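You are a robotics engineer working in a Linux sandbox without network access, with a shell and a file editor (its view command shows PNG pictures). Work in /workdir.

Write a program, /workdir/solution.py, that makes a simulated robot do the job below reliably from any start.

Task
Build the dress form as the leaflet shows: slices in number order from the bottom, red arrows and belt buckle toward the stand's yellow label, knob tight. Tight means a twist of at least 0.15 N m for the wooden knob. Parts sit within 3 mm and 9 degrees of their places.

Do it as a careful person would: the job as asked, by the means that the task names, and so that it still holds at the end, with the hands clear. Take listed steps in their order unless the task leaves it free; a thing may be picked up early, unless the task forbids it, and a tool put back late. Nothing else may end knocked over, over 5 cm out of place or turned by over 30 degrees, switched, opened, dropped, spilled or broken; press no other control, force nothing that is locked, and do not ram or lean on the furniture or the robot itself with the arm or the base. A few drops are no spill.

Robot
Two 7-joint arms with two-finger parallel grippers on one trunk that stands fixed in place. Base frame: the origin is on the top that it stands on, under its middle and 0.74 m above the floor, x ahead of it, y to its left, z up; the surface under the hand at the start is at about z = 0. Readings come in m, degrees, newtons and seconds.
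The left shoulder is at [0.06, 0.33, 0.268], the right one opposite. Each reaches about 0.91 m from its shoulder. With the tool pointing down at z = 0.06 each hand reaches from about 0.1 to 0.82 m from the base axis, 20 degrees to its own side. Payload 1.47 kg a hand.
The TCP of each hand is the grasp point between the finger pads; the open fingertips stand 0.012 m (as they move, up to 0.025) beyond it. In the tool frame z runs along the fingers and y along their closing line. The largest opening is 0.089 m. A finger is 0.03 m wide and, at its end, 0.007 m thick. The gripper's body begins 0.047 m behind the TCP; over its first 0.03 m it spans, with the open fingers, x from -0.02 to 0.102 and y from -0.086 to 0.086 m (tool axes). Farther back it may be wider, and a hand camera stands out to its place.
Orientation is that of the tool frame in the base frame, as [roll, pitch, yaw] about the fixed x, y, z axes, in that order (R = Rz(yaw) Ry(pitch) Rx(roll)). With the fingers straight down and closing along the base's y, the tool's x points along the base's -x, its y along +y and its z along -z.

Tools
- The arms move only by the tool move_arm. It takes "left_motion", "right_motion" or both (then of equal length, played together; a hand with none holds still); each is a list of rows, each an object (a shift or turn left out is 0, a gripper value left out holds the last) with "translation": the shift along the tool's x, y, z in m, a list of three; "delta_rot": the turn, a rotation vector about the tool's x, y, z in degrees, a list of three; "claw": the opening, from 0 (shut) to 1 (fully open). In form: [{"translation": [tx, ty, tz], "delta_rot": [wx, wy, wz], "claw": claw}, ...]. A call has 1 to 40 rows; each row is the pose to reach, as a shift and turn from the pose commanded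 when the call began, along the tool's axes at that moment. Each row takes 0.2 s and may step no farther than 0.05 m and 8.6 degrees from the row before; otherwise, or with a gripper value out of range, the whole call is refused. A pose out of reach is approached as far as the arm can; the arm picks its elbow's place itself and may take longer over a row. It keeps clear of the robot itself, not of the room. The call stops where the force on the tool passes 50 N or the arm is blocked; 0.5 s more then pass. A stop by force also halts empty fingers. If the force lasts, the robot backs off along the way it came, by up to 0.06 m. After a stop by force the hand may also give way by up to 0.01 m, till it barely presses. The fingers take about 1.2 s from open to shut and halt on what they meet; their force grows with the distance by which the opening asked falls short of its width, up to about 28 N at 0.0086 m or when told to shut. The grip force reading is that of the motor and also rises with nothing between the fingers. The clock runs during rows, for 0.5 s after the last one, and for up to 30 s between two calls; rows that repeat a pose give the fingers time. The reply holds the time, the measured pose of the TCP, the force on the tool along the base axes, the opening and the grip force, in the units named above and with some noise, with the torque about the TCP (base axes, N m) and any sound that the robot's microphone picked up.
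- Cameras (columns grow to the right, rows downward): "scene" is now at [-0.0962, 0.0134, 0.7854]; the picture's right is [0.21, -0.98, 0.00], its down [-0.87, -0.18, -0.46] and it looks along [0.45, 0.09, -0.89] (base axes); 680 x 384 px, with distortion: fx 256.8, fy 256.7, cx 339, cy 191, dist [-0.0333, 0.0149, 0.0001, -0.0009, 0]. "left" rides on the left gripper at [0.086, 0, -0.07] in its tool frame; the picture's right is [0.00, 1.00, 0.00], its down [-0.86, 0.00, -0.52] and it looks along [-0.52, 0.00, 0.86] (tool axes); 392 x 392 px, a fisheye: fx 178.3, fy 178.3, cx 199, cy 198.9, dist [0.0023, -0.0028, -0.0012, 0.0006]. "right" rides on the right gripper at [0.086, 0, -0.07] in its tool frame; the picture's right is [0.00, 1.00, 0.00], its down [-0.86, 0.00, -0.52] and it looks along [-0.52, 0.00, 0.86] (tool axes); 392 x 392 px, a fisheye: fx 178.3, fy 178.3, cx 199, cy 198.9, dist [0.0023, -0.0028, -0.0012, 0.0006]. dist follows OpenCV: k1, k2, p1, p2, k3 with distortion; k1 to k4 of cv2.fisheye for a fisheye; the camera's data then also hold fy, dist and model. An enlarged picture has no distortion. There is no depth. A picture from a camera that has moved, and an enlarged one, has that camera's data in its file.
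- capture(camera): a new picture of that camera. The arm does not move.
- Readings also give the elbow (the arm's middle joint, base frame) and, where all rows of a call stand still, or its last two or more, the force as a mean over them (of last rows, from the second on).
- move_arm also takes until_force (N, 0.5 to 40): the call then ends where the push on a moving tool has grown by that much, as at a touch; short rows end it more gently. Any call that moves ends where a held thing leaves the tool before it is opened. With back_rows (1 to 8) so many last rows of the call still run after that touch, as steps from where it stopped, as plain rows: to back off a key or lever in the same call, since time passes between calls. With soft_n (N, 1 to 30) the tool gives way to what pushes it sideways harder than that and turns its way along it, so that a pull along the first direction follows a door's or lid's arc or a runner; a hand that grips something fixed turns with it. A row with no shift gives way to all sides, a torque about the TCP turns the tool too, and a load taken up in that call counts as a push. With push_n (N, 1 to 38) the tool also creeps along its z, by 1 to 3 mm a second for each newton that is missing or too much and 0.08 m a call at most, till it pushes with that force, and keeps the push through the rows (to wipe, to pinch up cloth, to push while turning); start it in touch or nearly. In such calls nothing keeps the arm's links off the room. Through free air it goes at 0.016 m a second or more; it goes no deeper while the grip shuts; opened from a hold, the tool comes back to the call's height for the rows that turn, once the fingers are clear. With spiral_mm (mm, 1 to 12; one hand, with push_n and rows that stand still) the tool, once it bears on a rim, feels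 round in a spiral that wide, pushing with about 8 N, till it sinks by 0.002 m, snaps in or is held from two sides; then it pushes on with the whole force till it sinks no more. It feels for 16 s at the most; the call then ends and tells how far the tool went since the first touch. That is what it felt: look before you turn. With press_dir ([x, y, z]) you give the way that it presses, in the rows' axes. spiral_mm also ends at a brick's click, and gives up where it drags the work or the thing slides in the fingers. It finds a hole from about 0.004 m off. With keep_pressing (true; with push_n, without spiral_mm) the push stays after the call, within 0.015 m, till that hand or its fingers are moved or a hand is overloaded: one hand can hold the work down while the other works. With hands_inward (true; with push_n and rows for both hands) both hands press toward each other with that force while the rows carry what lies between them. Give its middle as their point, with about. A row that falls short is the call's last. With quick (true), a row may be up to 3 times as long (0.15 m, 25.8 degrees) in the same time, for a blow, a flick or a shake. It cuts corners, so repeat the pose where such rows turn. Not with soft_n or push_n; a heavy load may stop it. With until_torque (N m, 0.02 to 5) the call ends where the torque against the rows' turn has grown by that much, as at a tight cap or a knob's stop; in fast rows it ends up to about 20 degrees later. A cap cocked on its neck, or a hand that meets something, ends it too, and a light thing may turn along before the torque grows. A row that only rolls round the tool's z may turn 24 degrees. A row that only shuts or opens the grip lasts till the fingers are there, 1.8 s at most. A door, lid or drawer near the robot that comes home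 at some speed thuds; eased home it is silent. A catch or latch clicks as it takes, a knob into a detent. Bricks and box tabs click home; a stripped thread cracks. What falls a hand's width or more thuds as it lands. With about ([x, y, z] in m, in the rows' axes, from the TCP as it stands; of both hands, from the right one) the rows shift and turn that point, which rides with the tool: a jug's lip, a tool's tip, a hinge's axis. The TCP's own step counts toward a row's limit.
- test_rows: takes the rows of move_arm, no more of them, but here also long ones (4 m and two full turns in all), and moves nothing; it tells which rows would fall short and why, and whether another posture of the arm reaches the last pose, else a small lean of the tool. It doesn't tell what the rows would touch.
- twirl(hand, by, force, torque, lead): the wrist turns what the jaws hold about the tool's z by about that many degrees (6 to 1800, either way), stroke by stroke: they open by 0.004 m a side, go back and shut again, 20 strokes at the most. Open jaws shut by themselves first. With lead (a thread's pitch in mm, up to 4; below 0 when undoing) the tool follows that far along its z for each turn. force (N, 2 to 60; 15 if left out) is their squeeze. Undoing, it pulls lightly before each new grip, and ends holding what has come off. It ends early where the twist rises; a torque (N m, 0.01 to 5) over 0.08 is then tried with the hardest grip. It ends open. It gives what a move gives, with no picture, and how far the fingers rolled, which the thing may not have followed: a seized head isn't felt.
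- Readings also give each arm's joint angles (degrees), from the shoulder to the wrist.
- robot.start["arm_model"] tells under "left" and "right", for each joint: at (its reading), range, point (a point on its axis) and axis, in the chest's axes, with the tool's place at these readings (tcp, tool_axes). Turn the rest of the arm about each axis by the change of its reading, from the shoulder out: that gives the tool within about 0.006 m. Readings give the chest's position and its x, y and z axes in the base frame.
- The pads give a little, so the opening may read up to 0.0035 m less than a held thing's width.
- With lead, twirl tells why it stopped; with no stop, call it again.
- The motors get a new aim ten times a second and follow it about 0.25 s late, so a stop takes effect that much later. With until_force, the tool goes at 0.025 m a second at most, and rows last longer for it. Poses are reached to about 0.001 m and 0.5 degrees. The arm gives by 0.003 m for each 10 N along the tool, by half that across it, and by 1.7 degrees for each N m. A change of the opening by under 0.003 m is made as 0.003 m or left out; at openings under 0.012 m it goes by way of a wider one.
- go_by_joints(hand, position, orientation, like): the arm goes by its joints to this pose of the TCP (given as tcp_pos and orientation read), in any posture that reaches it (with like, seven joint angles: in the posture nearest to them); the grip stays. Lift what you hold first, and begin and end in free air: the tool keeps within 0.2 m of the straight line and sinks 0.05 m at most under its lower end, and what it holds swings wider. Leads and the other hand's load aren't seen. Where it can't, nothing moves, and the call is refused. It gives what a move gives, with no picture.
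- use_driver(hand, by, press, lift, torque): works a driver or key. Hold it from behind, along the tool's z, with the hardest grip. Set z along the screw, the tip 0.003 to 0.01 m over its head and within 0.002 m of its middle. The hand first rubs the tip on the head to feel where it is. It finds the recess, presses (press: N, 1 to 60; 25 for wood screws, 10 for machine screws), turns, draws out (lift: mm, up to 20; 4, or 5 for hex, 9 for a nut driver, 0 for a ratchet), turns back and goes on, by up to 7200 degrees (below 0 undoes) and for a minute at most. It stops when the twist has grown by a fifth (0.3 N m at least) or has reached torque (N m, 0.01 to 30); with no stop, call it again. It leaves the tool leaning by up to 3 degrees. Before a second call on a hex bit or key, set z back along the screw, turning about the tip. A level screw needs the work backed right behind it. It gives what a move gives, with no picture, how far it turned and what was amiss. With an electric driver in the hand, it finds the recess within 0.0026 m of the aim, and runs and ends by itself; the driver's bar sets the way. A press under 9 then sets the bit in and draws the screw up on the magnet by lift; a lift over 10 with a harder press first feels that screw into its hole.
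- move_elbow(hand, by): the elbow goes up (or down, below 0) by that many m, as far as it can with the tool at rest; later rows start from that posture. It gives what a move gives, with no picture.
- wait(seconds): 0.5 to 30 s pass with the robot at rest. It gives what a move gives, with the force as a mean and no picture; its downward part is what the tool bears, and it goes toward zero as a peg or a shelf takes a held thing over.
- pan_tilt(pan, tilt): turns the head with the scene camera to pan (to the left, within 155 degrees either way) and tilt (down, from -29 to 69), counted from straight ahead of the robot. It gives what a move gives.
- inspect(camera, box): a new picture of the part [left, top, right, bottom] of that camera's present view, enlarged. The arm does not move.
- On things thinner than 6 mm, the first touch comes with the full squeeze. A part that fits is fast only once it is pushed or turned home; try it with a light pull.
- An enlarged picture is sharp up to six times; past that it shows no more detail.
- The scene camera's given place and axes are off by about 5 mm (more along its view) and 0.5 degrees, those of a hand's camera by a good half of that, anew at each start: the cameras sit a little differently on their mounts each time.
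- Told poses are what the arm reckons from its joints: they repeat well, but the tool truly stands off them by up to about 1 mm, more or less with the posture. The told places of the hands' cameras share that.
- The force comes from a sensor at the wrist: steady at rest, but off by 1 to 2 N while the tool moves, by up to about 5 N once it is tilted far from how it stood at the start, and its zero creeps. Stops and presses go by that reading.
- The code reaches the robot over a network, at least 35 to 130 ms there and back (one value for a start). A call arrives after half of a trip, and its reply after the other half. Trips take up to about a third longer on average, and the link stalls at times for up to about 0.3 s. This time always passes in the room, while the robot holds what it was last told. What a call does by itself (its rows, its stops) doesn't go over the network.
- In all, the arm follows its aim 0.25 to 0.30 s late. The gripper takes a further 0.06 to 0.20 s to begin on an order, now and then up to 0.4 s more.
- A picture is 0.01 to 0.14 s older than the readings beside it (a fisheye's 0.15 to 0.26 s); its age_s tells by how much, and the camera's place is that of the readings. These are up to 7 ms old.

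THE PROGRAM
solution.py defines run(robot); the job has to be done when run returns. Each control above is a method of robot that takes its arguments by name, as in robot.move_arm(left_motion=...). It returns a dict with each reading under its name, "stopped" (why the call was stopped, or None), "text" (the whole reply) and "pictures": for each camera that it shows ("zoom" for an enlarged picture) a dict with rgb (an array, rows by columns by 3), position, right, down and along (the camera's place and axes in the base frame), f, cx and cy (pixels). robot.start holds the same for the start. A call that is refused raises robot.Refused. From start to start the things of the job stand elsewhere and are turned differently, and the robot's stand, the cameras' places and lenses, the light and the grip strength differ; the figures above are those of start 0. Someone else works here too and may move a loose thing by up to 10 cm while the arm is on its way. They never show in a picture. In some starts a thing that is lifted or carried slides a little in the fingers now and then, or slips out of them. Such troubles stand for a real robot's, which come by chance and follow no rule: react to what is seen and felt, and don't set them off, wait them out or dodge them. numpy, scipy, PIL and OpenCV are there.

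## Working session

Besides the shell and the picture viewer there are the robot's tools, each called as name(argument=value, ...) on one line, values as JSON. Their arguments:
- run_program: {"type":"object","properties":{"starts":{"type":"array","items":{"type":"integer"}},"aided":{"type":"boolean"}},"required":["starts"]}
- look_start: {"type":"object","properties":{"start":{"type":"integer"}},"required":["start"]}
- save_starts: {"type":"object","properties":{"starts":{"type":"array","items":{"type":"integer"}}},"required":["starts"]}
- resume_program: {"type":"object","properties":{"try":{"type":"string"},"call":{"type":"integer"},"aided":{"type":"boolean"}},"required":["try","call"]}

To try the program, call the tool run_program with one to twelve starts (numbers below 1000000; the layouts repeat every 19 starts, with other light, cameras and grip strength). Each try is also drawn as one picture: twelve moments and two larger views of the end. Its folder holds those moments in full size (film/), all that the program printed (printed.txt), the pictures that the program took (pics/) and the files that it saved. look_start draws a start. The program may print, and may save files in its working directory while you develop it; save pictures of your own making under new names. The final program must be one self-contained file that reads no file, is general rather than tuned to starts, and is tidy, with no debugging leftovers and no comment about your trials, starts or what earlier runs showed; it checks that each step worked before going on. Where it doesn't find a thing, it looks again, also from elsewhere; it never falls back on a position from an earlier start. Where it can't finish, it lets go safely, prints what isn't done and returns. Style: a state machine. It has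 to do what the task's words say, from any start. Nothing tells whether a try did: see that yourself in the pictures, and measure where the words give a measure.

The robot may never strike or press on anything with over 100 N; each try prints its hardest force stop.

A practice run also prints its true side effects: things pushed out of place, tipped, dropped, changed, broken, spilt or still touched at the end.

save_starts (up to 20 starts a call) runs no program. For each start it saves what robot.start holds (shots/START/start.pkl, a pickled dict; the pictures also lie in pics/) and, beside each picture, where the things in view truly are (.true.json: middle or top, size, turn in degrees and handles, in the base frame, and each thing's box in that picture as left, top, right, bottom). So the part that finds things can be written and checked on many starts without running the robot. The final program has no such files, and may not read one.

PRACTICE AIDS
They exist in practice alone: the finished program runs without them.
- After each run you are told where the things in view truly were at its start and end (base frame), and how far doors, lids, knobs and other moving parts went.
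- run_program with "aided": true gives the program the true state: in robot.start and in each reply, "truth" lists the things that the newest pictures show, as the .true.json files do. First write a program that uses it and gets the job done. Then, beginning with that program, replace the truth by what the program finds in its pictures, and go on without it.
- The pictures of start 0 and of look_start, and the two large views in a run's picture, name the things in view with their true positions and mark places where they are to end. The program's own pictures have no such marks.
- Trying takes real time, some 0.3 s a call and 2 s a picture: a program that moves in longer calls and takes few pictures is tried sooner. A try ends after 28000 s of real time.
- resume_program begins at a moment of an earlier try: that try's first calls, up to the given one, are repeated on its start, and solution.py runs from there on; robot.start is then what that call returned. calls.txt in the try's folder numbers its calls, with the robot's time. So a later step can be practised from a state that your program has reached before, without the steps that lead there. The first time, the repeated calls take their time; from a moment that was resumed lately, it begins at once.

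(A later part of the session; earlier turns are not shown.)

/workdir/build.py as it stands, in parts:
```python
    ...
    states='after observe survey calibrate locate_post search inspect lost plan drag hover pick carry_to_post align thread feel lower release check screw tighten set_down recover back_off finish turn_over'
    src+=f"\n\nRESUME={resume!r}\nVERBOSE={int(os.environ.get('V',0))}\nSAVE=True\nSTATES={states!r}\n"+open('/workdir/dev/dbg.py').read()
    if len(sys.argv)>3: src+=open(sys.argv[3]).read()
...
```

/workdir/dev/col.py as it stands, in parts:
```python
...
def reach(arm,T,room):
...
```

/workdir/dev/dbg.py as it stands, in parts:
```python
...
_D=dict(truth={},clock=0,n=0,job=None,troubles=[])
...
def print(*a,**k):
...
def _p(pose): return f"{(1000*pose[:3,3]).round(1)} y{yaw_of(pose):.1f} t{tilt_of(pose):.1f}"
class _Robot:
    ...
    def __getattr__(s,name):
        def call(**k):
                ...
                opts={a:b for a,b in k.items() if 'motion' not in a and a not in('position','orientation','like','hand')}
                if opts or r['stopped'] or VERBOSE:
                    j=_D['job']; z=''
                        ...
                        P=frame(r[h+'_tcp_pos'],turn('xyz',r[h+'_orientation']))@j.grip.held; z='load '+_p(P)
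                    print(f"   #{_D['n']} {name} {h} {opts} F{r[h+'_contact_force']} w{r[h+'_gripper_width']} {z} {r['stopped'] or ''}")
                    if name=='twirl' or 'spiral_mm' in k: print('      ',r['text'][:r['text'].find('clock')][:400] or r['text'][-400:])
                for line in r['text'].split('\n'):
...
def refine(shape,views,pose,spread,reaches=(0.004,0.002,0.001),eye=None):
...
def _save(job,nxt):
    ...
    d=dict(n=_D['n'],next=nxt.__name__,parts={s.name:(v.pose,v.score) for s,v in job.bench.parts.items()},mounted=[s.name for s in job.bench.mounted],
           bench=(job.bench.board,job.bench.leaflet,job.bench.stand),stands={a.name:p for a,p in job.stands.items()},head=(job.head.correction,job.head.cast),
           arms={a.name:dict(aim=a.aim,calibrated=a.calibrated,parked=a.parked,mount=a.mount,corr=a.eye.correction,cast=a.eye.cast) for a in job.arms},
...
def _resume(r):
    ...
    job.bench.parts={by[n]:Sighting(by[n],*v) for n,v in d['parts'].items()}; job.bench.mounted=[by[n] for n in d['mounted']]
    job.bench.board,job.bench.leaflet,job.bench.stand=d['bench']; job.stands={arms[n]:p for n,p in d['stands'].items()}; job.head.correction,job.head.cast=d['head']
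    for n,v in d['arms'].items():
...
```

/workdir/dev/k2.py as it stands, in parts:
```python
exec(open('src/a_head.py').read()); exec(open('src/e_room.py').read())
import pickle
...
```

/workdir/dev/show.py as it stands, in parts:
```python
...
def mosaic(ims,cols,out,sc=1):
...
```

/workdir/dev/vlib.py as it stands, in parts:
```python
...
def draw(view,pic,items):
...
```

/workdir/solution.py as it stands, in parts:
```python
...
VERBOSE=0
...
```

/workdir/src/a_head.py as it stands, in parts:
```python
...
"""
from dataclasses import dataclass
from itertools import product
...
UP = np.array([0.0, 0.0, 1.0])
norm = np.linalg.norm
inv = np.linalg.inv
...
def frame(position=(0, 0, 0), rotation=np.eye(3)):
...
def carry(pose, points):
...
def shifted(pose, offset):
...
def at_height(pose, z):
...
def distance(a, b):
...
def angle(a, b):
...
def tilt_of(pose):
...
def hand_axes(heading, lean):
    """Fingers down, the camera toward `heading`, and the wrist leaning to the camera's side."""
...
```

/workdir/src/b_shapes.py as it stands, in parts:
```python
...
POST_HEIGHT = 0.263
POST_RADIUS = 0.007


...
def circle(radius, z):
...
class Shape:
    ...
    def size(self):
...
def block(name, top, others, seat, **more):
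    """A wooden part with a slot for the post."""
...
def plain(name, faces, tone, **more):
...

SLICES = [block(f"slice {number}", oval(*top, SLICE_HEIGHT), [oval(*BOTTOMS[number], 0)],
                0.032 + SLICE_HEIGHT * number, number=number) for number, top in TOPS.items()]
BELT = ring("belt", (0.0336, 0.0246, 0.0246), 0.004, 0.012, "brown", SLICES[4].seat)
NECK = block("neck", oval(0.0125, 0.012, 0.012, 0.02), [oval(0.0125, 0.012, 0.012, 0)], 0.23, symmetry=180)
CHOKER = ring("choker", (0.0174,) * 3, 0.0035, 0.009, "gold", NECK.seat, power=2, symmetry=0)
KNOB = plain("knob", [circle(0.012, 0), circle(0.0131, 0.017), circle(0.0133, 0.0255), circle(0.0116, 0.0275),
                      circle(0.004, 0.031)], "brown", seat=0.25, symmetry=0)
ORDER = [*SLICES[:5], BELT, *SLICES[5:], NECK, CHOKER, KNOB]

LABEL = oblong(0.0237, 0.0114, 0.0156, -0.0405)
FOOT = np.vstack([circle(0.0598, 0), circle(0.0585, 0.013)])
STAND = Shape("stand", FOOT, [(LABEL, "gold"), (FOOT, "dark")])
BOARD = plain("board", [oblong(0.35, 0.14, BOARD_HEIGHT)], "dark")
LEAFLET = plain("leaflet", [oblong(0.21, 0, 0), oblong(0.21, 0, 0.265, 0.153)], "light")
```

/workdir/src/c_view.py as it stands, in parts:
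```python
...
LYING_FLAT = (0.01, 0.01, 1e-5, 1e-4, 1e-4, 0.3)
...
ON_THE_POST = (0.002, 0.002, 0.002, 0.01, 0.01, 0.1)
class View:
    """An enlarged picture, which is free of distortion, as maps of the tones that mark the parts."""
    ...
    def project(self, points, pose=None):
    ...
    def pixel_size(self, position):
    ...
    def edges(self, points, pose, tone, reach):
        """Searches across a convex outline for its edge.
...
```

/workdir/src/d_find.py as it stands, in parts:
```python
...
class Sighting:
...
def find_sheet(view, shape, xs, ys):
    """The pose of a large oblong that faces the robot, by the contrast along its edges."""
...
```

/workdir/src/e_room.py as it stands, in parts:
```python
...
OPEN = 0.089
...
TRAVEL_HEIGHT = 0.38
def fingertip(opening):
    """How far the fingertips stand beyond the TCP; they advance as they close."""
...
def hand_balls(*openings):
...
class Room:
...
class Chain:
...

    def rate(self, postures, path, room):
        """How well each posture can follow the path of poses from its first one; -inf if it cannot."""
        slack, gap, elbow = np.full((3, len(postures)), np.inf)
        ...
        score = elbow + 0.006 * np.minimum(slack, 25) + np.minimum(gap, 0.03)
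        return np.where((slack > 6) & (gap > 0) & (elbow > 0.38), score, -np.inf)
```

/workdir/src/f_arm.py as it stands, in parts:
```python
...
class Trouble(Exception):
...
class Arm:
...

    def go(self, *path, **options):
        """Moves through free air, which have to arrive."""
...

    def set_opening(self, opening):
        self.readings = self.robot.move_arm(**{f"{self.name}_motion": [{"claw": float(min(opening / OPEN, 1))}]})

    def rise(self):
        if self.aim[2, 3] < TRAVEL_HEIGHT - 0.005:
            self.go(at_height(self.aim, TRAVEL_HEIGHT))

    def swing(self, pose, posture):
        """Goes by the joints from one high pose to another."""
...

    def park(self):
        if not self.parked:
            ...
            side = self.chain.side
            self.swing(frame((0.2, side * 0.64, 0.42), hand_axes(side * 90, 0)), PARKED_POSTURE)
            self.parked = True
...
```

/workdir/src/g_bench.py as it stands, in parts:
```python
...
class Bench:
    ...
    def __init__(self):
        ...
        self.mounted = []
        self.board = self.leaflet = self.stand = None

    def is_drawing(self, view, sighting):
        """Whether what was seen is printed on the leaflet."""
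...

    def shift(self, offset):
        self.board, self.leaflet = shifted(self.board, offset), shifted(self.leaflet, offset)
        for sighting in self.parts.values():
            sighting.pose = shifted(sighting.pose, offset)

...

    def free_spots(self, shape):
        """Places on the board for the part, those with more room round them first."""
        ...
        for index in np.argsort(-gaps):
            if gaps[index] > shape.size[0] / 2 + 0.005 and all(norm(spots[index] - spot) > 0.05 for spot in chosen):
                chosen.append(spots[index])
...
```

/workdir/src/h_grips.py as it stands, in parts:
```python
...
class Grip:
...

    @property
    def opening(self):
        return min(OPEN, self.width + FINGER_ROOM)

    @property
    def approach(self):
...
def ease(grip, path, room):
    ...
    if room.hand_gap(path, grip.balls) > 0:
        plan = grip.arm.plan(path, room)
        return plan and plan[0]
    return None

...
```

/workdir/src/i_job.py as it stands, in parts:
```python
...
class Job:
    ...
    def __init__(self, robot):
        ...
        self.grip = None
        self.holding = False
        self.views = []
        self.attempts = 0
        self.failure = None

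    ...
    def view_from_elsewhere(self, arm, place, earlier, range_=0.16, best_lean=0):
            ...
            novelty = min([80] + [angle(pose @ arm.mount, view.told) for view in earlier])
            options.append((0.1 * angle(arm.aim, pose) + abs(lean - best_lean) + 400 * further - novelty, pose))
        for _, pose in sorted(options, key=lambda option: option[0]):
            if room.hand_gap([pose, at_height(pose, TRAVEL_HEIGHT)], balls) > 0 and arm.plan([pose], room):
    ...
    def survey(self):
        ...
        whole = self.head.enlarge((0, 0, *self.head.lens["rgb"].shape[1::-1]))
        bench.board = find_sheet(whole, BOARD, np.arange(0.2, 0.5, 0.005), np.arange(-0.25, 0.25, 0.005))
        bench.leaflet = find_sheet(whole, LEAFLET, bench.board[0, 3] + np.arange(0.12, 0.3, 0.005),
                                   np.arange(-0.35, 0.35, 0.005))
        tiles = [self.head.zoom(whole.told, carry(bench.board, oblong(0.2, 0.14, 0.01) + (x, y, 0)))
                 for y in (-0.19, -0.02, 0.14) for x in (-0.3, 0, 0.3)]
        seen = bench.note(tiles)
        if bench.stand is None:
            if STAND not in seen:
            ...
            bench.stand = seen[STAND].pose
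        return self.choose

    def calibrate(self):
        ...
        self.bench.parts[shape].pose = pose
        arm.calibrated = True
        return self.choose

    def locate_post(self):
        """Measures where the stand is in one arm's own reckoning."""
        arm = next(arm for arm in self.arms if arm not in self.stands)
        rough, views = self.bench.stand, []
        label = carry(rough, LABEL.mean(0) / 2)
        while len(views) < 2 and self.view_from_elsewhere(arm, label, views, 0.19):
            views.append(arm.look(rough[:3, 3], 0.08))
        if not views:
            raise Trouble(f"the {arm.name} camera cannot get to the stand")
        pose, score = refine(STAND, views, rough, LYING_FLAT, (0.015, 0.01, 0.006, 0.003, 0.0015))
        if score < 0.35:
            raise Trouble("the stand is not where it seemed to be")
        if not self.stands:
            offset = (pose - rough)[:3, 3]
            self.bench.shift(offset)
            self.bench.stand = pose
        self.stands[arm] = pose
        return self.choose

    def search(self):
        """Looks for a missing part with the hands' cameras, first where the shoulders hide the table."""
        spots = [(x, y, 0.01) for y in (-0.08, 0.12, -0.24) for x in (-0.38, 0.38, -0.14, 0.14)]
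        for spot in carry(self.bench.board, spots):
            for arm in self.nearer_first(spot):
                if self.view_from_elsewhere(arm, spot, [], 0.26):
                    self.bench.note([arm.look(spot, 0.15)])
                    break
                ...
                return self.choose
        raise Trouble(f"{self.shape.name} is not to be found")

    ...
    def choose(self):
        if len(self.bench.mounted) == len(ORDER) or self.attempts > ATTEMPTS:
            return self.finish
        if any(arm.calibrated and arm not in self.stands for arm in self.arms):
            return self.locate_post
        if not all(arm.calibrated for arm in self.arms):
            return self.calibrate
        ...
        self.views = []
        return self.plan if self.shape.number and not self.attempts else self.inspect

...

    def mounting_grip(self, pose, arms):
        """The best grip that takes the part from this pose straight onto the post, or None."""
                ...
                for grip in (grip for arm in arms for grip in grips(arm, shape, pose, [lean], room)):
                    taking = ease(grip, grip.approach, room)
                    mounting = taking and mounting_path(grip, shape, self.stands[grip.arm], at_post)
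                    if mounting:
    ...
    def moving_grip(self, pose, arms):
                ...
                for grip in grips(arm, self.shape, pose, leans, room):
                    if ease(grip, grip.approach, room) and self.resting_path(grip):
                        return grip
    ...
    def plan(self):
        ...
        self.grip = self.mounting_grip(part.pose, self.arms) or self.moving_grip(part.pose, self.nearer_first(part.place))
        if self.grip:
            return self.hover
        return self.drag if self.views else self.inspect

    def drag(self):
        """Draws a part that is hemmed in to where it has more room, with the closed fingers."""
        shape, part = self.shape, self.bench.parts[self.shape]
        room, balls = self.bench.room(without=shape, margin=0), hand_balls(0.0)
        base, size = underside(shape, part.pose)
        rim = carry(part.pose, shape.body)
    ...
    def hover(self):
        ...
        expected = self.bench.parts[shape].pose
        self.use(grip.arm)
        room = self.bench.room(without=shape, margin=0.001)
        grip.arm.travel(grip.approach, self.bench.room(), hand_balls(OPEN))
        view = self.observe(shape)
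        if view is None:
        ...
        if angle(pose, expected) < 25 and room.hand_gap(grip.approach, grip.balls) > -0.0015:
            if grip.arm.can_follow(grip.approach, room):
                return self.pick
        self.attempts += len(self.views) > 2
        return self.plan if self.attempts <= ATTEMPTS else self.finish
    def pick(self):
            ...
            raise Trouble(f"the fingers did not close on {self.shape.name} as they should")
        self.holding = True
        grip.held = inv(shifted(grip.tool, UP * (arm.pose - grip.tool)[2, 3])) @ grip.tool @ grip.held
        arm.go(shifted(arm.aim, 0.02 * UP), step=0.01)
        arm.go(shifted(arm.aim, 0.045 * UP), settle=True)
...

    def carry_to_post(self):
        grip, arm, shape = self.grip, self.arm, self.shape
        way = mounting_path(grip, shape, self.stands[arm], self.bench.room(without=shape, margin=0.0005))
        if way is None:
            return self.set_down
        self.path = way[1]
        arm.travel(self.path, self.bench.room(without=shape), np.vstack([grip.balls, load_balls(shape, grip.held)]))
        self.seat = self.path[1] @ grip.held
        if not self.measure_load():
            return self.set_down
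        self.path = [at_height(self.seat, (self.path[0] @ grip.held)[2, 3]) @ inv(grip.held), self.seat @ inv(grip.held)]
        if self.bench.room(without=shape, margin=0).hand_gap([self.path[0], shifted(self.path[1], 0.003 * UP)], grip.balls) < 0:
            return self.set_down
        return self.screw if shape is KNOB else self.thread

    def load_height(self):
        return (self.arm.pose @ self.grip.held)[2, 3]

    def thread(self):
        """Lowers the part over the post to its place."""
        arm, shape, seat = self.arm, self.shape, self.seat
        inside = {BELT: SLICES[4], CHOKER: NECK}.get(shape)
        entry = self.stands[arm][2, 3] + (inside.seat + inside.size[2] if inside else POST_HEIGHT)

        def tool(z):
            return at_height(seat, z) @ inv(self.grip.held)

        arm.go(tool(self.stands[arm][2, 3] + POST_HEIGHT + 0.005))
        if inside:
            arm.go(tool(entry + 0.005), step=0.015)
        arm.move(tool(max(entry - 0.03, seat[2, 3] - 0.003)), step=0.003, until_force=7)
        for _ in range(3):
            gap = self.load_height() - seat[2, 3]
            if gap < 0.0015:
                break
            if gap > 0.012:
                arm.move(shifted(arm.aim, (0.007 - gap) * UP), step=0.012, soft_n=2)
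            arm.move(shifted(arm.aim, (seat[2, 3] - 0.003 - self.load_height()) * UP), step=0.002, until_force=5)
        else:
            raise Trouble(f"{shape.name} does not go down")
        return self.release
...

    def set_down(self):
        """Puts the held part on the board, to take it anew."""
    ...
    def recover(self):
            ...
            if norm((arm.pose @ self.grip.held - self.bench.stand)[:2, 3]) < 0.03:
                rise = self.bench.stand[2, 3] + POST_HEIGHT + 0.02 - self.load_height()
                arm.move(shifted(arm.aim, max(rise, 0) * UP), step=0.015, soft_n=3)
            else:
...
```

```bash
cd /workdir; python - <<'E'
import re
def sub(f,a,b):
    s=open(f).read(); assert s.count(a)==1,(f,a,s.count(a)); open(f,'w').write(s.replace(a,b))
def between(f,a,b,new):
    s=open(f).read(); i=s.index(a); j=s.index(b,i); open(f,'w').write(s[:i]+new+s[j:])
B='src/b_shapes.py'
sub(B,'POST_RADIUS = 0.007\n','POST_SHOULDER = 0.248\nPOST_RADIUS = 0.007\nTHREAD_LENGTH = 0.006\n')
sub(B,'"brown", seat=0.25, symmetry=0)','"brown", seat=0.25 + THREAD_LENGTH, symmetry=0)')
sub(B,'NECK, CHOKER, KNOB]\n','NECK, CHOKER, KNOB]\nGOES_ROUND = {BELT: SLICES[4], CHOKER: NECK}\n')
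sub(B,'''

SLICES = [block(''','''

def entry_height(shape):
    """The height above the stand's foot at which a part that is lowered may catch on an edge."""
    if shape in GOES_ROUND:
        return GOES_ROUND[shape].seat + GOES_ROUND[shape].size[2]
    return POST_HEIGHT if shape is KNOB else POST_SHOULDER


SLICES = [block(''')
R='src/e_room.py'
sub(R,'''    def rate(self, postures, path, room):
        """How well each posture can follow the path of poses from its first one; -inf if it cannot."""''','''    def rate(self, postures, path, room, caution=1.0):
        """How well each posture can follow the path of poses from its first one; -inf if it cannot."""''')
sub(R,"        return np.where((slack > 6) & (gap > 0) & (elbow > 0.38), score, -np.inf)","        clear = (slack > 6 * caution) & (gap > 0.02 * (caution - 1)) & (elbow > 0.3 + 0.08 * caution)\n        return np.where(clear, score, -np.inf)")
A='src/f_arm.py'
between(A,'    def swing(self','    def park(self','''    def swing(self, pose, postures):
        """Goes by the joints from one high pose to another, in the first posture that there is a way to."""
        self.parked = False
        goal = {"position": pose[:3, 3].tolist(),
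                "orientation": Rotation.from_matrix(pose[:3, :3]).as_euler("xyz", degrees=True).tolist()}
        for posture in postures:
            with suppress(self.robot.Refused):
                self.readings = self.robot.go_by_joints(hand=self.name, like=posture.tolist(), **goal)
                break
        else:
            raise Trouble(f"the {self.name} arm found no way")
        self.aim = pose
        if self.readings["stopped"] or distance(self.pose, pose) > 0.004:
            self.aim = self.pose
            raise Trouble(f"the {self.name} arm was held up ({self.readings['stopped']})")

    def plan(self, path, room):
        """(Score, posture) of each way to come down from travel height and follow the path, the best first."""
        path = [at_height(path[0], max(TRAVEL_HEIGHT, path[0][2, 3]))] + list(path)
        postures, ways = self.chain.postures(path[0]), []
        if len(postures):
            scores = self.chain.rate(postures, path, room) - 1e-4 * abs(postures - self.posture).max(1)
            for index in np.argsort(-scores):
                if np.isfinite(scores[index]) and all(abs(postures[index] - other).max() > 20 for _, other in ways):
                    ways.append((scores[index], postures[index]))
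        return ways

    def can_follow(self, path, room, caution=1.0):
        """Whether the arm can go on along the path as it stands."""
        return np.isfinite(self.chain.rate(self.posture, [self.aim] + list(path), room, caution)[0])

    def travel(self, path, room, balls):
        """Goes to the path's first pose, low if there is room, in a posture that can follow the rest."""
        goal = path[0]
        for height in (0, 0.14, TRAVEL_HEIGHT):
            route = [at_height(pose, height) for pose in (self.aim, goal) if pose[2, 3] < height] + [goal]
            if room.hand_gap([self.aim] + route, balls) > 0.004 and self.can_follow(route + path[1:], room):
                if all(self.reach(pose, settle=pose is goal) for pose in route):
                    return
                break
        ways = self.plan(path, room)
        if not ways:
            raise Trouble(f"the {self.name} arm has no way there")
        self.rise()
        self.swing(at_height(goal, max(TRAVEL_HEIGHT, goal[2, 3])), [posture for _, posture in ways])
        self.go(goal, settle=True)

''')
between(A,'    def go(self','    def set_opening','''    def reach(self, pose, **options):
        """Moves through free air; tells whether the arm got as far as the pose."""
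        if stopped := self.move(pose, **options):
            raise Trouble(f"the {self.name} hand was stopped ({stopped})")
        return distance(self.pose, pose) < 0.004 and angle(self.pose, pose) < 2

    def go(self, pose, **options):
        if not self.reach(pose, **options):
            raise Trouble(f"the {self.name} hand fell short")

''')
sub(A,"            self.go(at_height(self.aim, TRAVEL_HEIGHT))","            self.reach(at_height(self.aim, TRAVEL_HEIGHT))\n            if self.aim[2, 3] < TRAVEL_HEIGHT - 0.03:\n                raise Trouble(f\"the {self.name} hand cannot rise\")")
sub(A,"hand_axes(side * 90, 0)), PARKED_POSTURE)","hand_axes(side * 90, 0)), [PARKED_POSTURE, self.posture[0]])")
sub(A,'''    @property
    def lens_in_hand(self):
        return self.mount @ self.eye.correction
''','''    @property
    def wrench(self):
        """The force on the tool and the torque about the TCP."""
        return np.array([self.read("contact_force"), self.read("torque")])
''')
sub('src/a_head.py','from dataclasses','from contextlib import suppress\nfrom dataclasses')
G='src/h_grips.py'
sub(G,'''        plan = grip.arm.plan(path, room)
        return plan and plan[0]
    return None''','''        return max((score for score, _ in grip.arm.plan(path, room)), default=None)
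    return None''')
sub('src/g_bench.py','''    def free_spots(self''','''    def post_hides(self, place, lens):
        """Whether the stand may be in the way of a look from the lens at a place beside it."""
        ray = np.linspace(place, lens, 12) - self.stand[:3, 3]
        near = (norm(ray[:, :2], axis=1) < 0.05) & (ray[:, 2] < POST_HEIGHT)
        return near.any() and not near[0]

    def free_spots(self''')
J='src/i_job.py'
sub(J,'''        self.holding = False
        self.views = []
        self.attempts = 0
''','''        self.seat = None
        self.holding = False
        self.views = []
        self.shunned = []
        self.attempts = 0
''')
sub(J,'''            options.append((0.1 * angle(arm.aim, pose) + abs(lean - best_lean) + 400 * further - novelty, pose))
''','''            hidden = self.bench.post_hides(place, carry(pose, arm.mount[:3, 3]))
            effort = 0.1 * angle(arm.aim, pose) + abs(lean - best_lean) + 400 * further
            options.append((effort - novelty + 100 * hidden, pose))
''')
between(J,'        bench.board = find_sheet','        tiles = [','''        if bench.board is None:
            bench.board = find_sheet(whole, BOARD, np.arange(0.2, 0.5, 0.005), np.arange(-0.25, 0.25, 0.005))
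            bench.leaflet = find_sheet(whole, LEAFLET, bench.board[0, 3] + np.arange(0.12, 0.3, 0.005),
                                       np.arange(-0.35, 0.35, 0.005))
''')
between(J,'        if bench.stand is None:','        return self.choose','''        if STAND in seen and not self.stands:
            bench.stand = seen[STAND].pose
        if bench.stand is None:
            bench.board = None
            raise Trouble("the stand is not to be seen")
''')
sub(J,"        arm.calibrated = True\n        return self.choose","        arm.calibrated = True\n        return self.locate_post")
between(J,'    def locate_post','    def search','''    def locate_post(self):
        """Measures where the stand is in the working arm's own reckoning, by its label or its top slice."""
        arm, rough, views = self.arm, self.bench.stand, []
        mark = next((shape for shape in reversed(self.bench.mounted) if shape not in (BELT, CHOKER, KNOB)), STAND)
        seat = shifted(rough, mark.seat * UP)
        target = carry(seat, LABEL.mean(0) / 2 if mark is STAND else mark.middle)
        while len(views) < 2 and self.view_from_elsewhere(arm, target, views, 0.19):
            views.append(arm.look(carry(seat, mark.middle), mark.size[0] / 2 + 0.02))
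        if not views:
            raise Trouble(f"the {arm.name} camera cannot get to the stand")
        if mark is STAND:
            pose, score = refine(mark, views, seat, LYING_FLAT, (0.015, 0.01, 0.006, 0.003, 0.0015))
        else:
            pose, score = refine(mark, views, seat, ON_THE_POST, (0.007, 0.004, 0.002, 0.001))
            pose = shifted(rough, (pose - seat)[:3, 3] * (1, 1, 0))
        if score < 0.3:
            self.stands.clear()
            self.failure = "the stand is not where it seemed to be"
            self.attempts += 1
            return self.survey
        if not self.bench.measured:
            self.bench.shift((pose - rough)[:3, 3])
        self.stands[arm] = self.bench.stand = pose
        return self.choose

''')
sub('src/g_bench.py',"self.board = self.leaflet = self.stand = None\n","self.board = self.leaflet = self.stand = None\n        self.measured = False\n")
sub('src/g_bench.py',"    def shift(self, offset):\n",'    def shift(self, offset):\n        """Corrects what the head has seen by what a hand has measured."""\n        self.measured = True\n')
between(J,'        """Looks for a missing part','        for spot in','''        """Looks for a missing part with the hands' cameras, first where the head cannot see."""
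        spots = [(0, 0.11, 0.01)] + [(x, y, 0.01) for y in (-0.08, 0.12, -0.24) for x in (-0.38, 0.38, -0.17, 0.17)]
''')
sub(J,'''        raise Trouble(f"{self.shape.name} is not to be found")''','''        self.attempts += 3
        raise Trouble(f"{self.shape.name} is not to be found")''')
between(J,'        if any(arm.calibrated and arm not','        if not all(arm.cal','')
sub(J,"        return self.plan if self.shape.number and not self.attempts","        return self.plan if self.shape.number and not self.attempts")
sub(J,'''                    taking = ease(grip, grip.approach, room)
                    mounting = taking and mounting_path(grip, shape, self.stands[grip.arm], at_post)''','''                    taking = self.untried(grip) and ease(grip, grip.approach, room)
                    mounting = taking and mounting_path(grip, shape, self.bench.stand, at_post)''')
sub(J,"                    if ease(grip, grip.approach, room) and self.resting_path(grip):","                    if self.untried(grip) and ease(grip, grip.approach, room) and self.resting_path(grip):")
sub(J,'''    def mounting_grip(self''','''    def untried(self, grip):
        return not any(arm is grip.arm and distance(tool, grip.tool) < 0.015 and angle(tool, grip.tool) < 8
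                       for arm, tool in self.shunned)

    def mounting_grip(self''')
between(J,'        if self.grip:\n            return self.hover','    def drag','''        if self.grip:
            self.use(self.grip.arm)
            return self.hover if self.arm in self.stands else self.locate_post
        if self.shunned:
            self.shunned = []
            return self.plan
        return self.drag if self.views else self.inspect

''')
sub(J,"        self.use(grip.arm)\n        room = self.bench.room(without=shape, margin=0.001)\n","        room = self.bench.room(without=shape, margin=0.001)\n        self.shunned.append((grip.arm, grip.tool))\n")
sub(J,'''            if grip.arm.can_follow(grip.approach, room):
                return self.pick
''','''            if grip.arm.can_follow(grip.approach, room, caution=0.3):
                return self.pick
        else:
            self.shunned.pop()
''')
sub(J,"        self.holding = True\n","        self.holding = True\n        self.shunned.pop()\n")
between(J,'    def carry_to_post','    def set_down','''    def carry_to_post(self):
        """Brings the part over the post, and measures how it sits in the fingers."""
        grip, arm, shape = self.grip, self.arm, self.shape
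        way = mounting_path(grip, shape, self.stands[arm], self.bench.room(without=shape, margin=0.0005))
        if way is None:
            return self.set_down
        arm.travel(way[1], self.bench.room(without=shape), np.vstack([grip.balls, load_balls(shape, grip.held)]))
        self.seat = way[1][-1] @ grip.held
        if not self.measure_load():
            return self.set_down
        path = [arm.aim, self.tool_for(shape.seat + 0.003)]
        return self.thread if self.bench.room(without=shape, margin=0).hand_gap(path, grip.balls) > 0 else self.set_down

    def tool_for(self, height):
        """The tool's pose that has the held part over its place, at this height above the stand's foot."""
        return at_height(self.seat, self.bench.stand[2, 3] + height) @ inv(self.grip.held)

    def load_height(self):
        return (self.arm.pose @ self.grip.held - self.bench.stand)[2, 3]

    def lower_to(self, height, **options):
        return self.arm.move(shifted(self.arm.aim, (height - self.load_height()) * UP), **options)

    def thread(self):
        """Feels the part's way over the edge at which it may catch."""
        arm, shape, entry = self.arm, self.shape, entry_height(self.shape)
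        arm.go(self.tool_for(POST_HEIGHT + 0.005), settle=True)
        if shape in GOES_ROUND:
            arm.go(self.tool_for(entry + 0.004), step=0.015, settle=True)
        at_rest = arm.wrench
        for _ in range(7):
            if self.lower_to(entry - 0.005, step=0.001 if shape in GOES_ROUND else 0.002, until_force=4):
                self.lower_to(self.load_height() - 0.002, step=0.001, soft_n=2)
            force, torque = arm.wrench - at_rest
            if self.load_height() < entry - 0.003:
                return self.lower
            if force[2] > 2.5:
                lever = (arm.pose @ self.grip.held - arm.pose)[:3, 3]
                toward_touch = np.cross(UP, torque - np.cross(lever, force))
                arm.move(shifted(arm.aim, 0.005 * UP + 0.001 * toward_touch / (norm(toward_touch) + 1e-6)))
                arm.aim = arm.pose
        self.stands.pop(arm)
        raise Trouble(f"{shape.name} does not go on")

    def lower(self):
        """Takes the part down until it rests."""
        seat = self.shape.seat
        for _ in range(3):
            if self.load_height() > seat + 0.012:
                self.lower_to(seat + 0.007, step=0.012, soft_n=2)
            self.lower_to(seat - 0.003, step=0.002, until_force=5)
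            if self.load_height() < seat + 0.002:
                break
            self.lower_to(self.load_height() - 0.002, step=0.001, soft_n=2)
        if self.load_height() > seat + 0.012:
            raise Trouble(f"{self.shape.name} does not go down")
        return self.release

    def release(self):
        arm = self.arm
        arm.set_opening(self.grip.opening)
        self.holding = False
        arm.go(arm.aim @ frame((0, 0, -0.035)), opening=OPEN, step=0.02)
        arm.go(shifted(arm.aim @ frame((0, 0, -0.025)), 0.04 * UP), settle=True)
        return self.check

    def find_on_post(self, shape, heights):
        """The pose of the part on the post near one of the heights, looked for from up to three sides; or None."""
        arm, views = self.arm, []
        poses = [shifted(self.stands.get(arm, self.bench.stand), height * UP) for height in heights]
        while len(views) < 3:
            fits = []
            for pose in poses:
                view = arm.look(carry(pose, shape.middle), shape.size[0] / 2 + 0.012, 0.04)
                fits.append(refine(shape, [view], pose, ON_THE_POST, (0.004, 0.002, 0.001)))
                if fits[-1][1] > 0.45:
                    return fits[-1][0]
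            views.append(view)
            if not self.view_from_elsewhere(arm, carry(poses[0], shape.middle), views):
                break
        return None

    def check(self):
        """Looks whether the part has come to its place on the stand."""
        arm, shape = self.arm, self.shape
        self.bench.parts.pop(shape, None)
        pose = self.find_on_post(shape, [shape.seat, entry_height(shape)])
        if pose is None:
            raise Trouble(f"{shape.name} is not on the stand")
        offset = (pose - self.stands[arm])[:3, 3] - shape.seat * UP
        if norm(offset) > 0.004 or tilt_of(pose) > 5:
            self.bench.parts[shape] = Sighting(shape, pose, 1)
            raise Trouble(f"{shape.name} is caught above its place")
        if shape not in GOES_ROUND:
            self.stands[arm] = self.bench.stand = shifted(self.stands[arm], offset * (0.7, 0.7, 0))
        if shape in GOES_ROUND.values():
            self.stands = {arm: self.stands[arm]}
        self.bench.mounted.append(shape)
        self.attempts, self.shunned = 0, []
        return self.choose

    def tighten(self):
        raise SystemExit

''')
sub(J,'''        if len(self.bench.mounted) == len(ORDER) or self.attempts > ATTEMPTS:
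            return self.finish
''','''        if self.attempts > ATTEMPTS:
            return self.finish
        if KNOB in self.bench.mounted:
            return self.tighten
''')
sub(J,"                rise = self.bench.stand[2, 3] + POST_HEIGHT + 0.02 - self.load_height()\n                arm.move(shifted(arm.aim, max(rise, 0) * UP), step=0.015, soft_n=3)","                self.lower_to(max(POST_HEIGHT + 0.02, self.load_height() + 0.005), step=0.015, soft_n=3)")
D='dev/dbg.py'
sub(D,"F{r[h+'_contact_force']} ","F{r[h+'_contact_force']} T{r[h+'_torque']} ")
sub(D,"{r['stopped'] or ''}\")","{(r['stopped'] or '')[:60]}\")")
sub(D,"if name=='twirl' or 'spiral_mm' in k: print('      ',r['text'][:r['text'].find('clock')][:400] or r['text'][-400:])","if name=='twirl': print('      ',r['text'][r['text'].find('fingers rolled'):].replace('\\n','; '))")
sub(D,"if opts or r['stopped'] or VERBOSE:","if set(opts)-{'x'} or r['stopped'] or VERBOSE:")
sub(D,"bench=(job.bench.board,job.bench.leaflet,job.bench.stand)","measured=job.bench.measured,bench=(job.bench.board,job.bench.leaflet,job.bench.stand)")
sub(D,"    job.bench.board,job.bench.leaflet,job.bench.stand=d['bench'];","    job.bench.measured=d.get('measured',True); job.bench.board,job.bench.leaflet,job.bench.stand=d['bench'];")
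E
cat > dev/x_knob.py <<'E'

def experiment(job,r):
    job.bench.mounted=list(ORDER[:-1])
    st=job.choose
    while st.__name__!='tighten': st=st()
    arm=job.arm; stand=job.stands[arm]
    room=job.bench.room(); ways=[]
    for heading in range(0,360,30):
        tool=frame(stand[:3,3]+(KNOB.seat+0.009+fingertip(0.027))*UP,hand_axes(heading,0))
        path=[shifted(tool,0.05*UP),tool]
        for score,post in arm.plan(path,room)[:1]: ways.append((score-0.001*abs(post[6]),heading,path,post))
    w=max(ways,key=lambda w:w[0]); print(w[1],w[3])
    arm.travel(w[2],room,hand_balls(OPEN))
    arm.go(w[2][1],opening=0.04,step=0.01,settle=True)
    print(arm.posture,arm.wrench)
    for k in range(4):
        arm.readings=r.twirl(hand=arm.name,by=720,force=15,torque=0.22,lead=1.0)
        print(_p(arm.pose),arm.posture,arm.readings['clock'],[k for k in arm.readings if 'left' not in k and 'right' not in k])
        arm.aim=arm.pose
        v=arm.look(stand[:3,3]+[0,0,0.27],0.03,0.05)
        print(_D['truth'][KNOB],_D['truth'][STAND])
        if arm.readings['stopped']: break
E
python build.py dev runs/013_start14/state_350.pkl dev/x_knob.py
```

```text
resume at call 350 choose
1615 lines
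```

resume_program(try="013_start14", call=350, aided=true)

```text
start 14: the program ran to its end; ended at 810 s after 40 calls; force stops 0; side effects: none; picture: runs/017_start14/film.png
truly, at the start (base frame, m): dress form stand middle [0.336, 0.02, 0.138], turned -90.0 degrees; hem slice middle [0.348, -0.105, 0.015], turned -81.0 degrees; thigh slice middle [0.443, 0.145, 0.015], turned -104.0 degrees; hip slice middle [0.349, -0.21, 0.015], turned -85.0 degrees; high hip slice middle [0.258, 0.22, 0.015], turned 101.0 degrees; waist slice middle [0.266, -0.148, 0.015], turned 42.0 degrees; rib slice middle [0.208, 0.106, 0.015], turned -58.0 degrees; low bust slice middle [0.437, -0.209, 0.015], turned -104.0 degrees; high bust slice middle [0.342, 0.25, 0.015], turned -85.0 degrees; chest slice middle [0.439, -0.105, 0.015], turned -72.0 degrees; shoulder slice middle [0.346, 0.145, 0.015], turned -97.0 degrees; miniature belt middle [0.432, 0.29, 0.012], turned -99.0 degrees; neck block middle [0.315, 0.367, 0.016], turned 77.0 degrees; miniature choker middle [0.426, -0.378, 0.005], turned -147.0 degrees; wooden knob middle [0.098, -0.188, 0.016], turned -13.0 degrees; dress form board middle [0.346, 0.02, 0.003], turned -90.0 degrees
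truly, at the end (base frame, m): dress form stand middle [0.336, 0.021, 0.138], turned -90.0 degrees; hem slice middle [0.338, 0.021, 0.065], turned -90.0 degrees; thigh slice middle [0.339, 0.02, 0.083], turned -90.0 degrees; hip slice middle [0.339, 0.021, 0.101], turned -91.0 degrees; high hip slice middle [0.338, 0.021, 0.119], turned -90.0 degrees; rib slice middle [0.335, 0.02, 0.154], turned -90.0 degrees; low bust slice middle [0.332, 0.021, 0.172], turned -90.0 degrees; high bust slice middle [0.332, 0.02, 0.19], turned -90.0 degrees; chest slice middle [0.334, 0.02, 0.208], turned -90.0 degrees; shoulder slice middle [0.512, 0.049, 0.019], turned 97.0 degrees; miniature belt middle [0.335, 0.02, 0.134], turned -91.0 degrees; neck block middle [0.315, 0.367, 0.016], turned 77.0 degrees; miniature choker middle [0.426, -0.378, 0.005], turned -147.0 degrees; wooden knob middle [0.336, 0.021, 0.271], turned -10.0 degrees; dress form board middle [0.346, 0.02, 0.003], turned -90.0 degrees; dress form leaflet middle [0.618, 0.013, 0.133], turned -92.0 degrees
[810s #390] calls 390 clock 810.4
```

```bash
cd /workdir; cut -c1-400 runs/017_start14/log.txt | tail -n +12
```

```text
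   width 0.0269 expected 0.0266
[617s #366] carry_to_post knob a0
   #370 measure_load knob q0.62 [337.6  20.3 287.8] y0.8 t0.2 moved [ 1.  -0.  -1.1] [0.  0.1 0. ] ERR [1.6 0.3 1.3] y-0 t0
[623s #370] thread knob a0
   #372 move_arm left {'until_force': 4} F[0.6, 0.9, -0.2] T[-0.09, 0.14, 0.01] w0.0269 load [336.4  20.1 270.6] y0.7 t0.2 stopped in row 5 (left hand): the force on the tool changed 
   #373 move_arm left {'soft_n': 2} F[-0.1, 1.2, 4.0] T[-0.06, 0.18, 0.0] w0.0269 load [336.5  20.1 270.6] y0.8 t0.2 
   #375 move_arm left {'until_force': 4} F[1.2, 0.4, -0.7] T[-0.11, 0.14, 0.01] w0.0269 load [337.3  21.  264.4] y0.8 t0.2 
[629s #375] lower knob a0
   #376 move_arm left {'until_force': 5} F[1.0, 0.8, -0.3] T[-0.12, 0.15, 0.04] w0.0269 load [338.1  21.  263.2] y0.9 t0.2 stopped in row 3 (left hand): the force on the tool changed 
[631s #376] release knob a0
[635s #379] check knob a0
   #380 find_on_post knob q0.90 [338.   21.  263.7] y-89.3 t0.1 moved [-0.7  1.3  1.7] [ 0.1  0.  -0. ] ERR [2.  1.  2.2] y0 t0
300 [ 48.06264332 -11.34783968   0.00498057 104.08904585  -0.00389485  87.26676133 -11.95658259]
[[ 48.9 -12.3  -0.7 118.8  -0.3  73.6 -11.6]] [[-0.3  -0.1  -0.5 ]
 [ 0.04 -0.06  0.  ]]
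   #383 twirl left {'by': 720, 'force': 15, 'torque': 0.22, 'lead': 1.0} F[-0.3, -0.1, -0.3] T[0.04, -0.06, 0.0] w0.0412  
       fingers rolled: 720.0; strokes: 6
[336.4  20.  293.9] y-45.8 t179.2 [[ 32.1 -12.8  15.  119.1   2.6  73.2 -13.9]] 692.3 ['stopped', 'text', 'clock', 'chest position', 'chest axes', 'head pan, tilt', 'fingers rolled', 'strokes', 'truth', 'pictures']
{'name': 'wooden knob', 'centre': [0.336, 0.02, 0.275], 'size': [0.028, 0.028, 0.031], 'yaw': -11.0, 'tilt': 0, 'foot_top_z': [0.26, 0.291]} {'name': 'dress form stand', 'centre': [0.336, 0.02, 0.138], 'size': [0.12, 0.12, 0.263], 'yaw': -90.0, 'tilt': 0, 'foot_top_z': [0.006, 0.269]}
   #385 twirl left {'by': 720, 'force': 15, 'torque': 0.22, 'lead': 1.0} F[0.0, -0.1, -0.3] T[0.04, -0.01, 0.0] w0.0407  
       fingers rolled: 720.0; strokes: 6
[335.9  20.5 290.8] y-37.9 t179.0 [[ 27.6 -13.2  19.1 119.7   3.5  72.8 -15.3]] 745.0 ['stopped', 'text', 'clock', 'chest position', 'chest axes', 'head pan, tilt', 'fingers rolled', 'strokes', 'truth', 'pictures']
{'name': 'wooden knob', 'centre': [0.336, 0.021, 0.273], 'size': [0.028, 0.028, 0.031], 'yaw': -11.0, 'tilt': 0, 'foot_top_z': [0.258, 0.289]} {'name': 'dress form stand', 'centre': [0.336, 0.021, 0.138], 'size': [0.12, 0.12, 0.263], 'yaw': -90.0, 'tilt': 0, 'foot_top_z': [0.006, 0.269]}
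   #387 twirl left {'by': 720, 'force': 15, 'torque': 0.22, 'lead': 1.0} F[-0.5, 0.0, -0.3] T[0.02, -0.09, 0.0] w0.0407  
       fingers rolled: 720.0; strokes: 6
[336.   20.7 288.8] y-51.9 t178.8 [[ 26.2 -13.4  20.5 120.1   3.6  72.2 -16.4]] 797.8 ['stopped', 'text', 'clock', 'chest position', 'chest axes', 'head pan, tilt', 'fingers rolled', 'strokes', 'truth', 'pictures']
{'name': 'wooden knob', 'centre': [0.336, 0.021, 0.271], 'size': [0.028, 0.028, 0.031], 'yaw': -11.0, 'tilt': 0, 'foot_top_z': [0.256, 0.287]} {'name': 'dress form stand', 'centre': [0.336, 0.021, 0.138], 'size': [0.12, 0.12, 0.263], 'yaw': -90.0, 'tilt': 0, 'foot_top_z': [0.006, 0.269]}
   #389 twirl left {'by': 720, 'force': 15, 'torque': 0.22, 'lead': 1.0} F[-0.2, -0.3, -0.3] T[0.06, -0.03, 0.0] w0.0407  the twist at the wrist rose to the torque asked for
       fingers rolled: 1.0; strokes: 2; stopped: the twist at the wrist rose to the torque asked for
[336.   20.5 288.7] y-60.9 t178.7 [[ 27.1 -13.5  19.7 120.3   3.5  72.  -24.4]] 810.4 ['stopped', 'text', 'clock', 'chest position', 'chest axes', 'head pan, tilt', 'fingers rolled', 'strokes', 'truth', 'pictures']
{'name': 'wooden knob', 'centre': [0.336, 0.021, 0.271], 'size': [0.028, 0.028, 0.031], 'yaw': -10.0, 'tilt': 0, 'foot_top_z': [0.256, 0.287]} {'name': 'dress form stand', 'centre': [0.336, 0.021, 0.138], 'size': [0.12, 0.12, 0.263], 'yaw': -90.0, 'tilt': 0, 'foot_top_z': [0.006, 0.269]}
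calls 390 clock 810.4
```

```bash
cd /workdir; ls runs/017_start14/pics | grep zoom | tail -20; ls runs/017_start14; cat dev/show.py; python -c "
import json,glob
f=sorted(glob.glob('runs/017_start14/pics/*zoom*.json'))[-1]; print(f,open(f).read()[:600])"
```

```text
398_zoom.json
398_zoom.png
403_zoom.json
403_zoom.png
408_zoom.json
408_zoom.png
419_zoom.json
419_zoom.png
429_zoom.json
429_zoom.png
434_zoom.json
434_zoom.png
437_zoom.json
437_zoom.png
440_zoom.json
440_zoom.png
442_zoom.json
442_zoom.png
calls.txt
film
film.png
log.txt
pics
printed.txt
solution.py
state_370.pkl
state_379.pkl
state_380.pkl
import pickle,sys,cv2,numpy as np
def mosaic(ims,cols,out,sc=1):
    ims=[cv2.resize(i,None,fx=sc,fy=sc,interpolation=cv2.INTER_AREA) if sc!=1 else i for i in ims]
    H=max(i.shape[0] for i in ims); W=max(i.shape[1] for i in ims); rows=(len(ims)+cols-1)//cols
    M=np.zeros((rows*H,cols*W,3),np.uint8)
    for k,i in enumerate(ims): M[k//cols*H:k//cols*H+i.shape[0],k%cols*W:k%cols*W+i.shape[1]]=i
    cv2.imwrite(out,M[:,:,::-1])
if __name__=='__main__':
    T,S=pickle.load(open(sys.argv[1],'rb'))
    mosaic([s['rgb'] for s in S if s['tag'] in sys.argv[5:]],int(sys.argv[3]),sys.argv[2],float(sys.argv[4]))
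runs/017_start14/pics/442_zoom.json {"position": [0.3642, -0.0614, 0.3587], "right": [-0.937, -0.3487, -0.022], "down": [-0.3089, 0.7975, 0.5182], "along": [-0.1631, 0.4924, -0.855], "f": 573.5, "cx": 205.6, "cy": 45.9, "age_s": 0.171}
```

```bash
cd /workdir; cat > dev/pics.py <<'E'
import json,glob
from vlib import *
def load(f):
    p=json.load(open(f[:-4]+'.json')); p['rgb']=cv2.imread(f)[:,:,::-1].copy(); return p
class E:
    def __init__(s,state,name):
        d=pickle.load(open(state,'rb'))
        if name=='scene': s.correction,s.cast=d['head']
        else: s.correction,s.cast=d['arms'][name]['corr'],d['arms'][name]['cast']
E
cat > dev/k1.py <<'E'
from pics import *
R='/workdir/runs/017_start14/'; eye=E(R+'state_380.pkl','left')
poses={403:(0.098,-0.188,0.0),408:(0.098,-0.188,0),419:(0.336,0.0201,0.2863),429:(0.336,0.02,0.262),434:(0.336,0.02,0.26),442:(0.336,0.0205,0.256)}
ims=[]
for n,p in poses.items():
    pic=load(R+f'pics/{n}_zoom.png'); v=View(pic,eye)
    ims.append(draw(v,pic,[(KNOB,frame(p))]))
mosaic(ims,3,'/workdir/view/a.png')
E
cd dev; python k1.py
```

```text
(no output)
```

View /workdir/view/a.png

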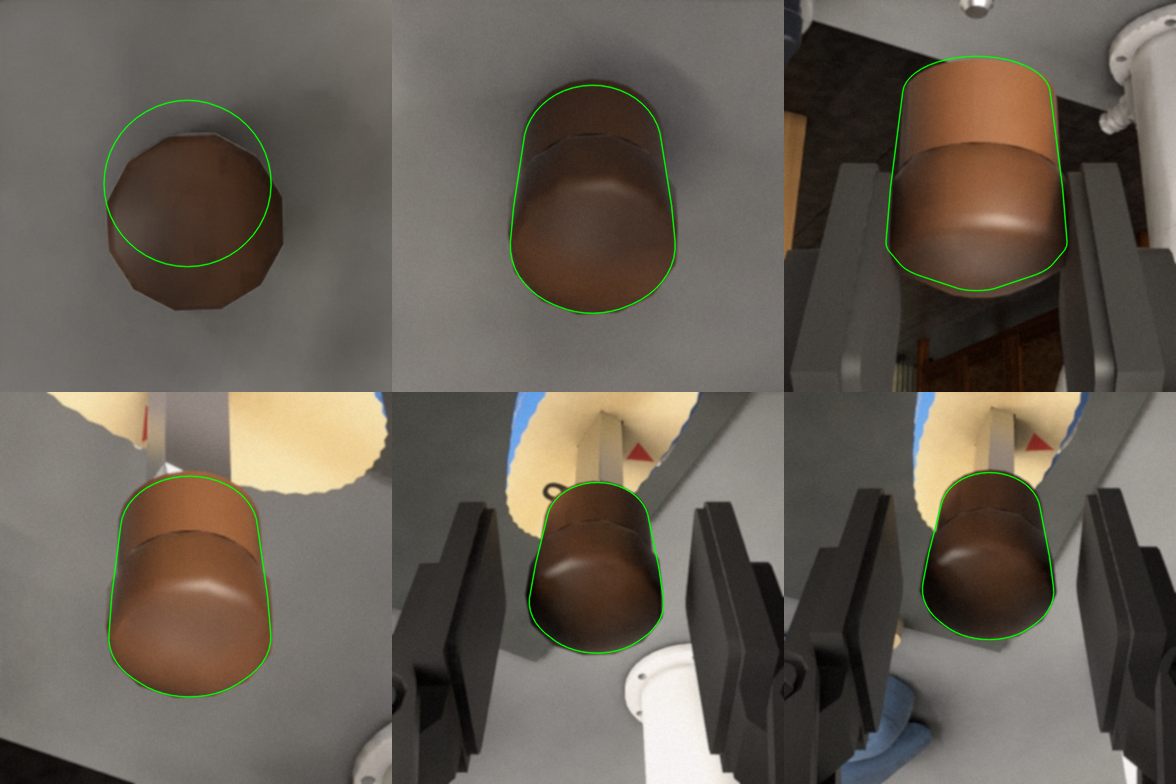

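```bash
cd /workdir/dev; cat > k2.py <<'E'
from pics import *
from scipy.optimize import least_squares
R='/workdir/runs/017_start14/'; eyes={n:E(R+'state_380.pkl',n) for n in('left','right')}
poses={403:(0.098,-0.188,0.0),408:(0.098,-0.188,0),419:(0.336,0.0201,0.2863),429:(0.336,0.02,0.262),434:(0.336,0.02,0.26),437:(0.336,0.0205,0.258),442:(0.336,0.0205,0.256)}
V={n:View(load(R+f'pics/{n}_zoom.png'),eyes['right' if n==403 else 'left']) for n in poses}
def mk(p): return plain('knob',[circle(p[0],0),circle(p[1],0.017),circle(p[2],0.026),circle(p[3],0.0285),circle(p[4],0.031)],'brown')
p=np.array([.012,.0135,.0133,.011,.005]); off=np.zeros((len(poses),3))
for it in range(5):
    K=mk(p); data=[]
    for k,(n,t) in enumerate(poses.items()):
        s,nr,f,fall=V[n].edges(K.body,frame(np.add(t,off[k])),'brown',0.002 if it<2 else 0.001); w=fall>0.3*np.percentile(fall,75)
        data.append((n,t,nr[w],f[w]))
    def res(x):
        K=mk(x[:5]/1000); o=x[5:].reshape(-1,3)/1000; out=[x[5:]/0.6*0.5]
        for k,(n,t,nr,f) in enumerate(data):
            px=V[n].project(K.body+t+o[k]); out.append(((px@nr.T).max(0)-(f*nr).sum(1))*V[n].pixel_size(t)*1000/0.5)
        return np.concatenate(out)
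    x=least_squares(res,np.r_[p,off.ravel()]*1000,loss='soft_l1',f_scale=0.5,diff_step=1e-3).x; p=x[:5]/1000; off=x[5:].reshape(-1,3)/1000
    print(x[:5].round(2))
print((off*1000).round(1))
for K in (KNOB,mk(p)):
    for n,t in poses.items():
        P,q=refine(K,[V[n]],frame(t),ON_THE_POST); print(n,(1000*(P[:3,3]-t)).round(1),round(q,2))
E
python k2.py
```

```text
[11.55 12.94 13.19 12.23  8.19]
[11.69 12.69 13.29 12.04  7.87]
[11.81 12.69 13.38 11.9   7.72]
[11.81 12.69 13.37 11.97  7.78]
[11.81 12.69 13.37 11.97  7.78]
[[ 0.1  1.3  1.9]
 [ 1.3  0.5  0.3]
 [-0.1 -0.5 -0.1]
 [ 1.2  0.5 -0.1]
 [ 0.1  0.5 -1.1]
 [ 0.  -0.1 -1.1]
 [-0.   0.  -1.2]]
403 [0.1 1.4 1.9] 0.99
408 [1.7 0.8 1.6] 0.79
419 [ 1.1 -0.1  1. ] 0.62
429 [1.8 0.9 1.5] 0.9
434 [ 0.5 -0.2  0.6] 0.81
437 [ 0.4 -0.8  0.6] 0.85
442 [ 0.1 -0.7  0.6] 0.82
403 [0.1 1.4 1.3] 1.0
408 [1.2 0.5 0.1] 0.78
419 [-0.1 -0.5 -0. ] 0.69
429 [ 1.   0.4 -0.3] 0.93
434 [ 0.2  0.4 -1. ] 0.94
437 [ 0.  -0.1 -1.1] 0.89
442 [-0.   0.  -1.2] 0.9
```

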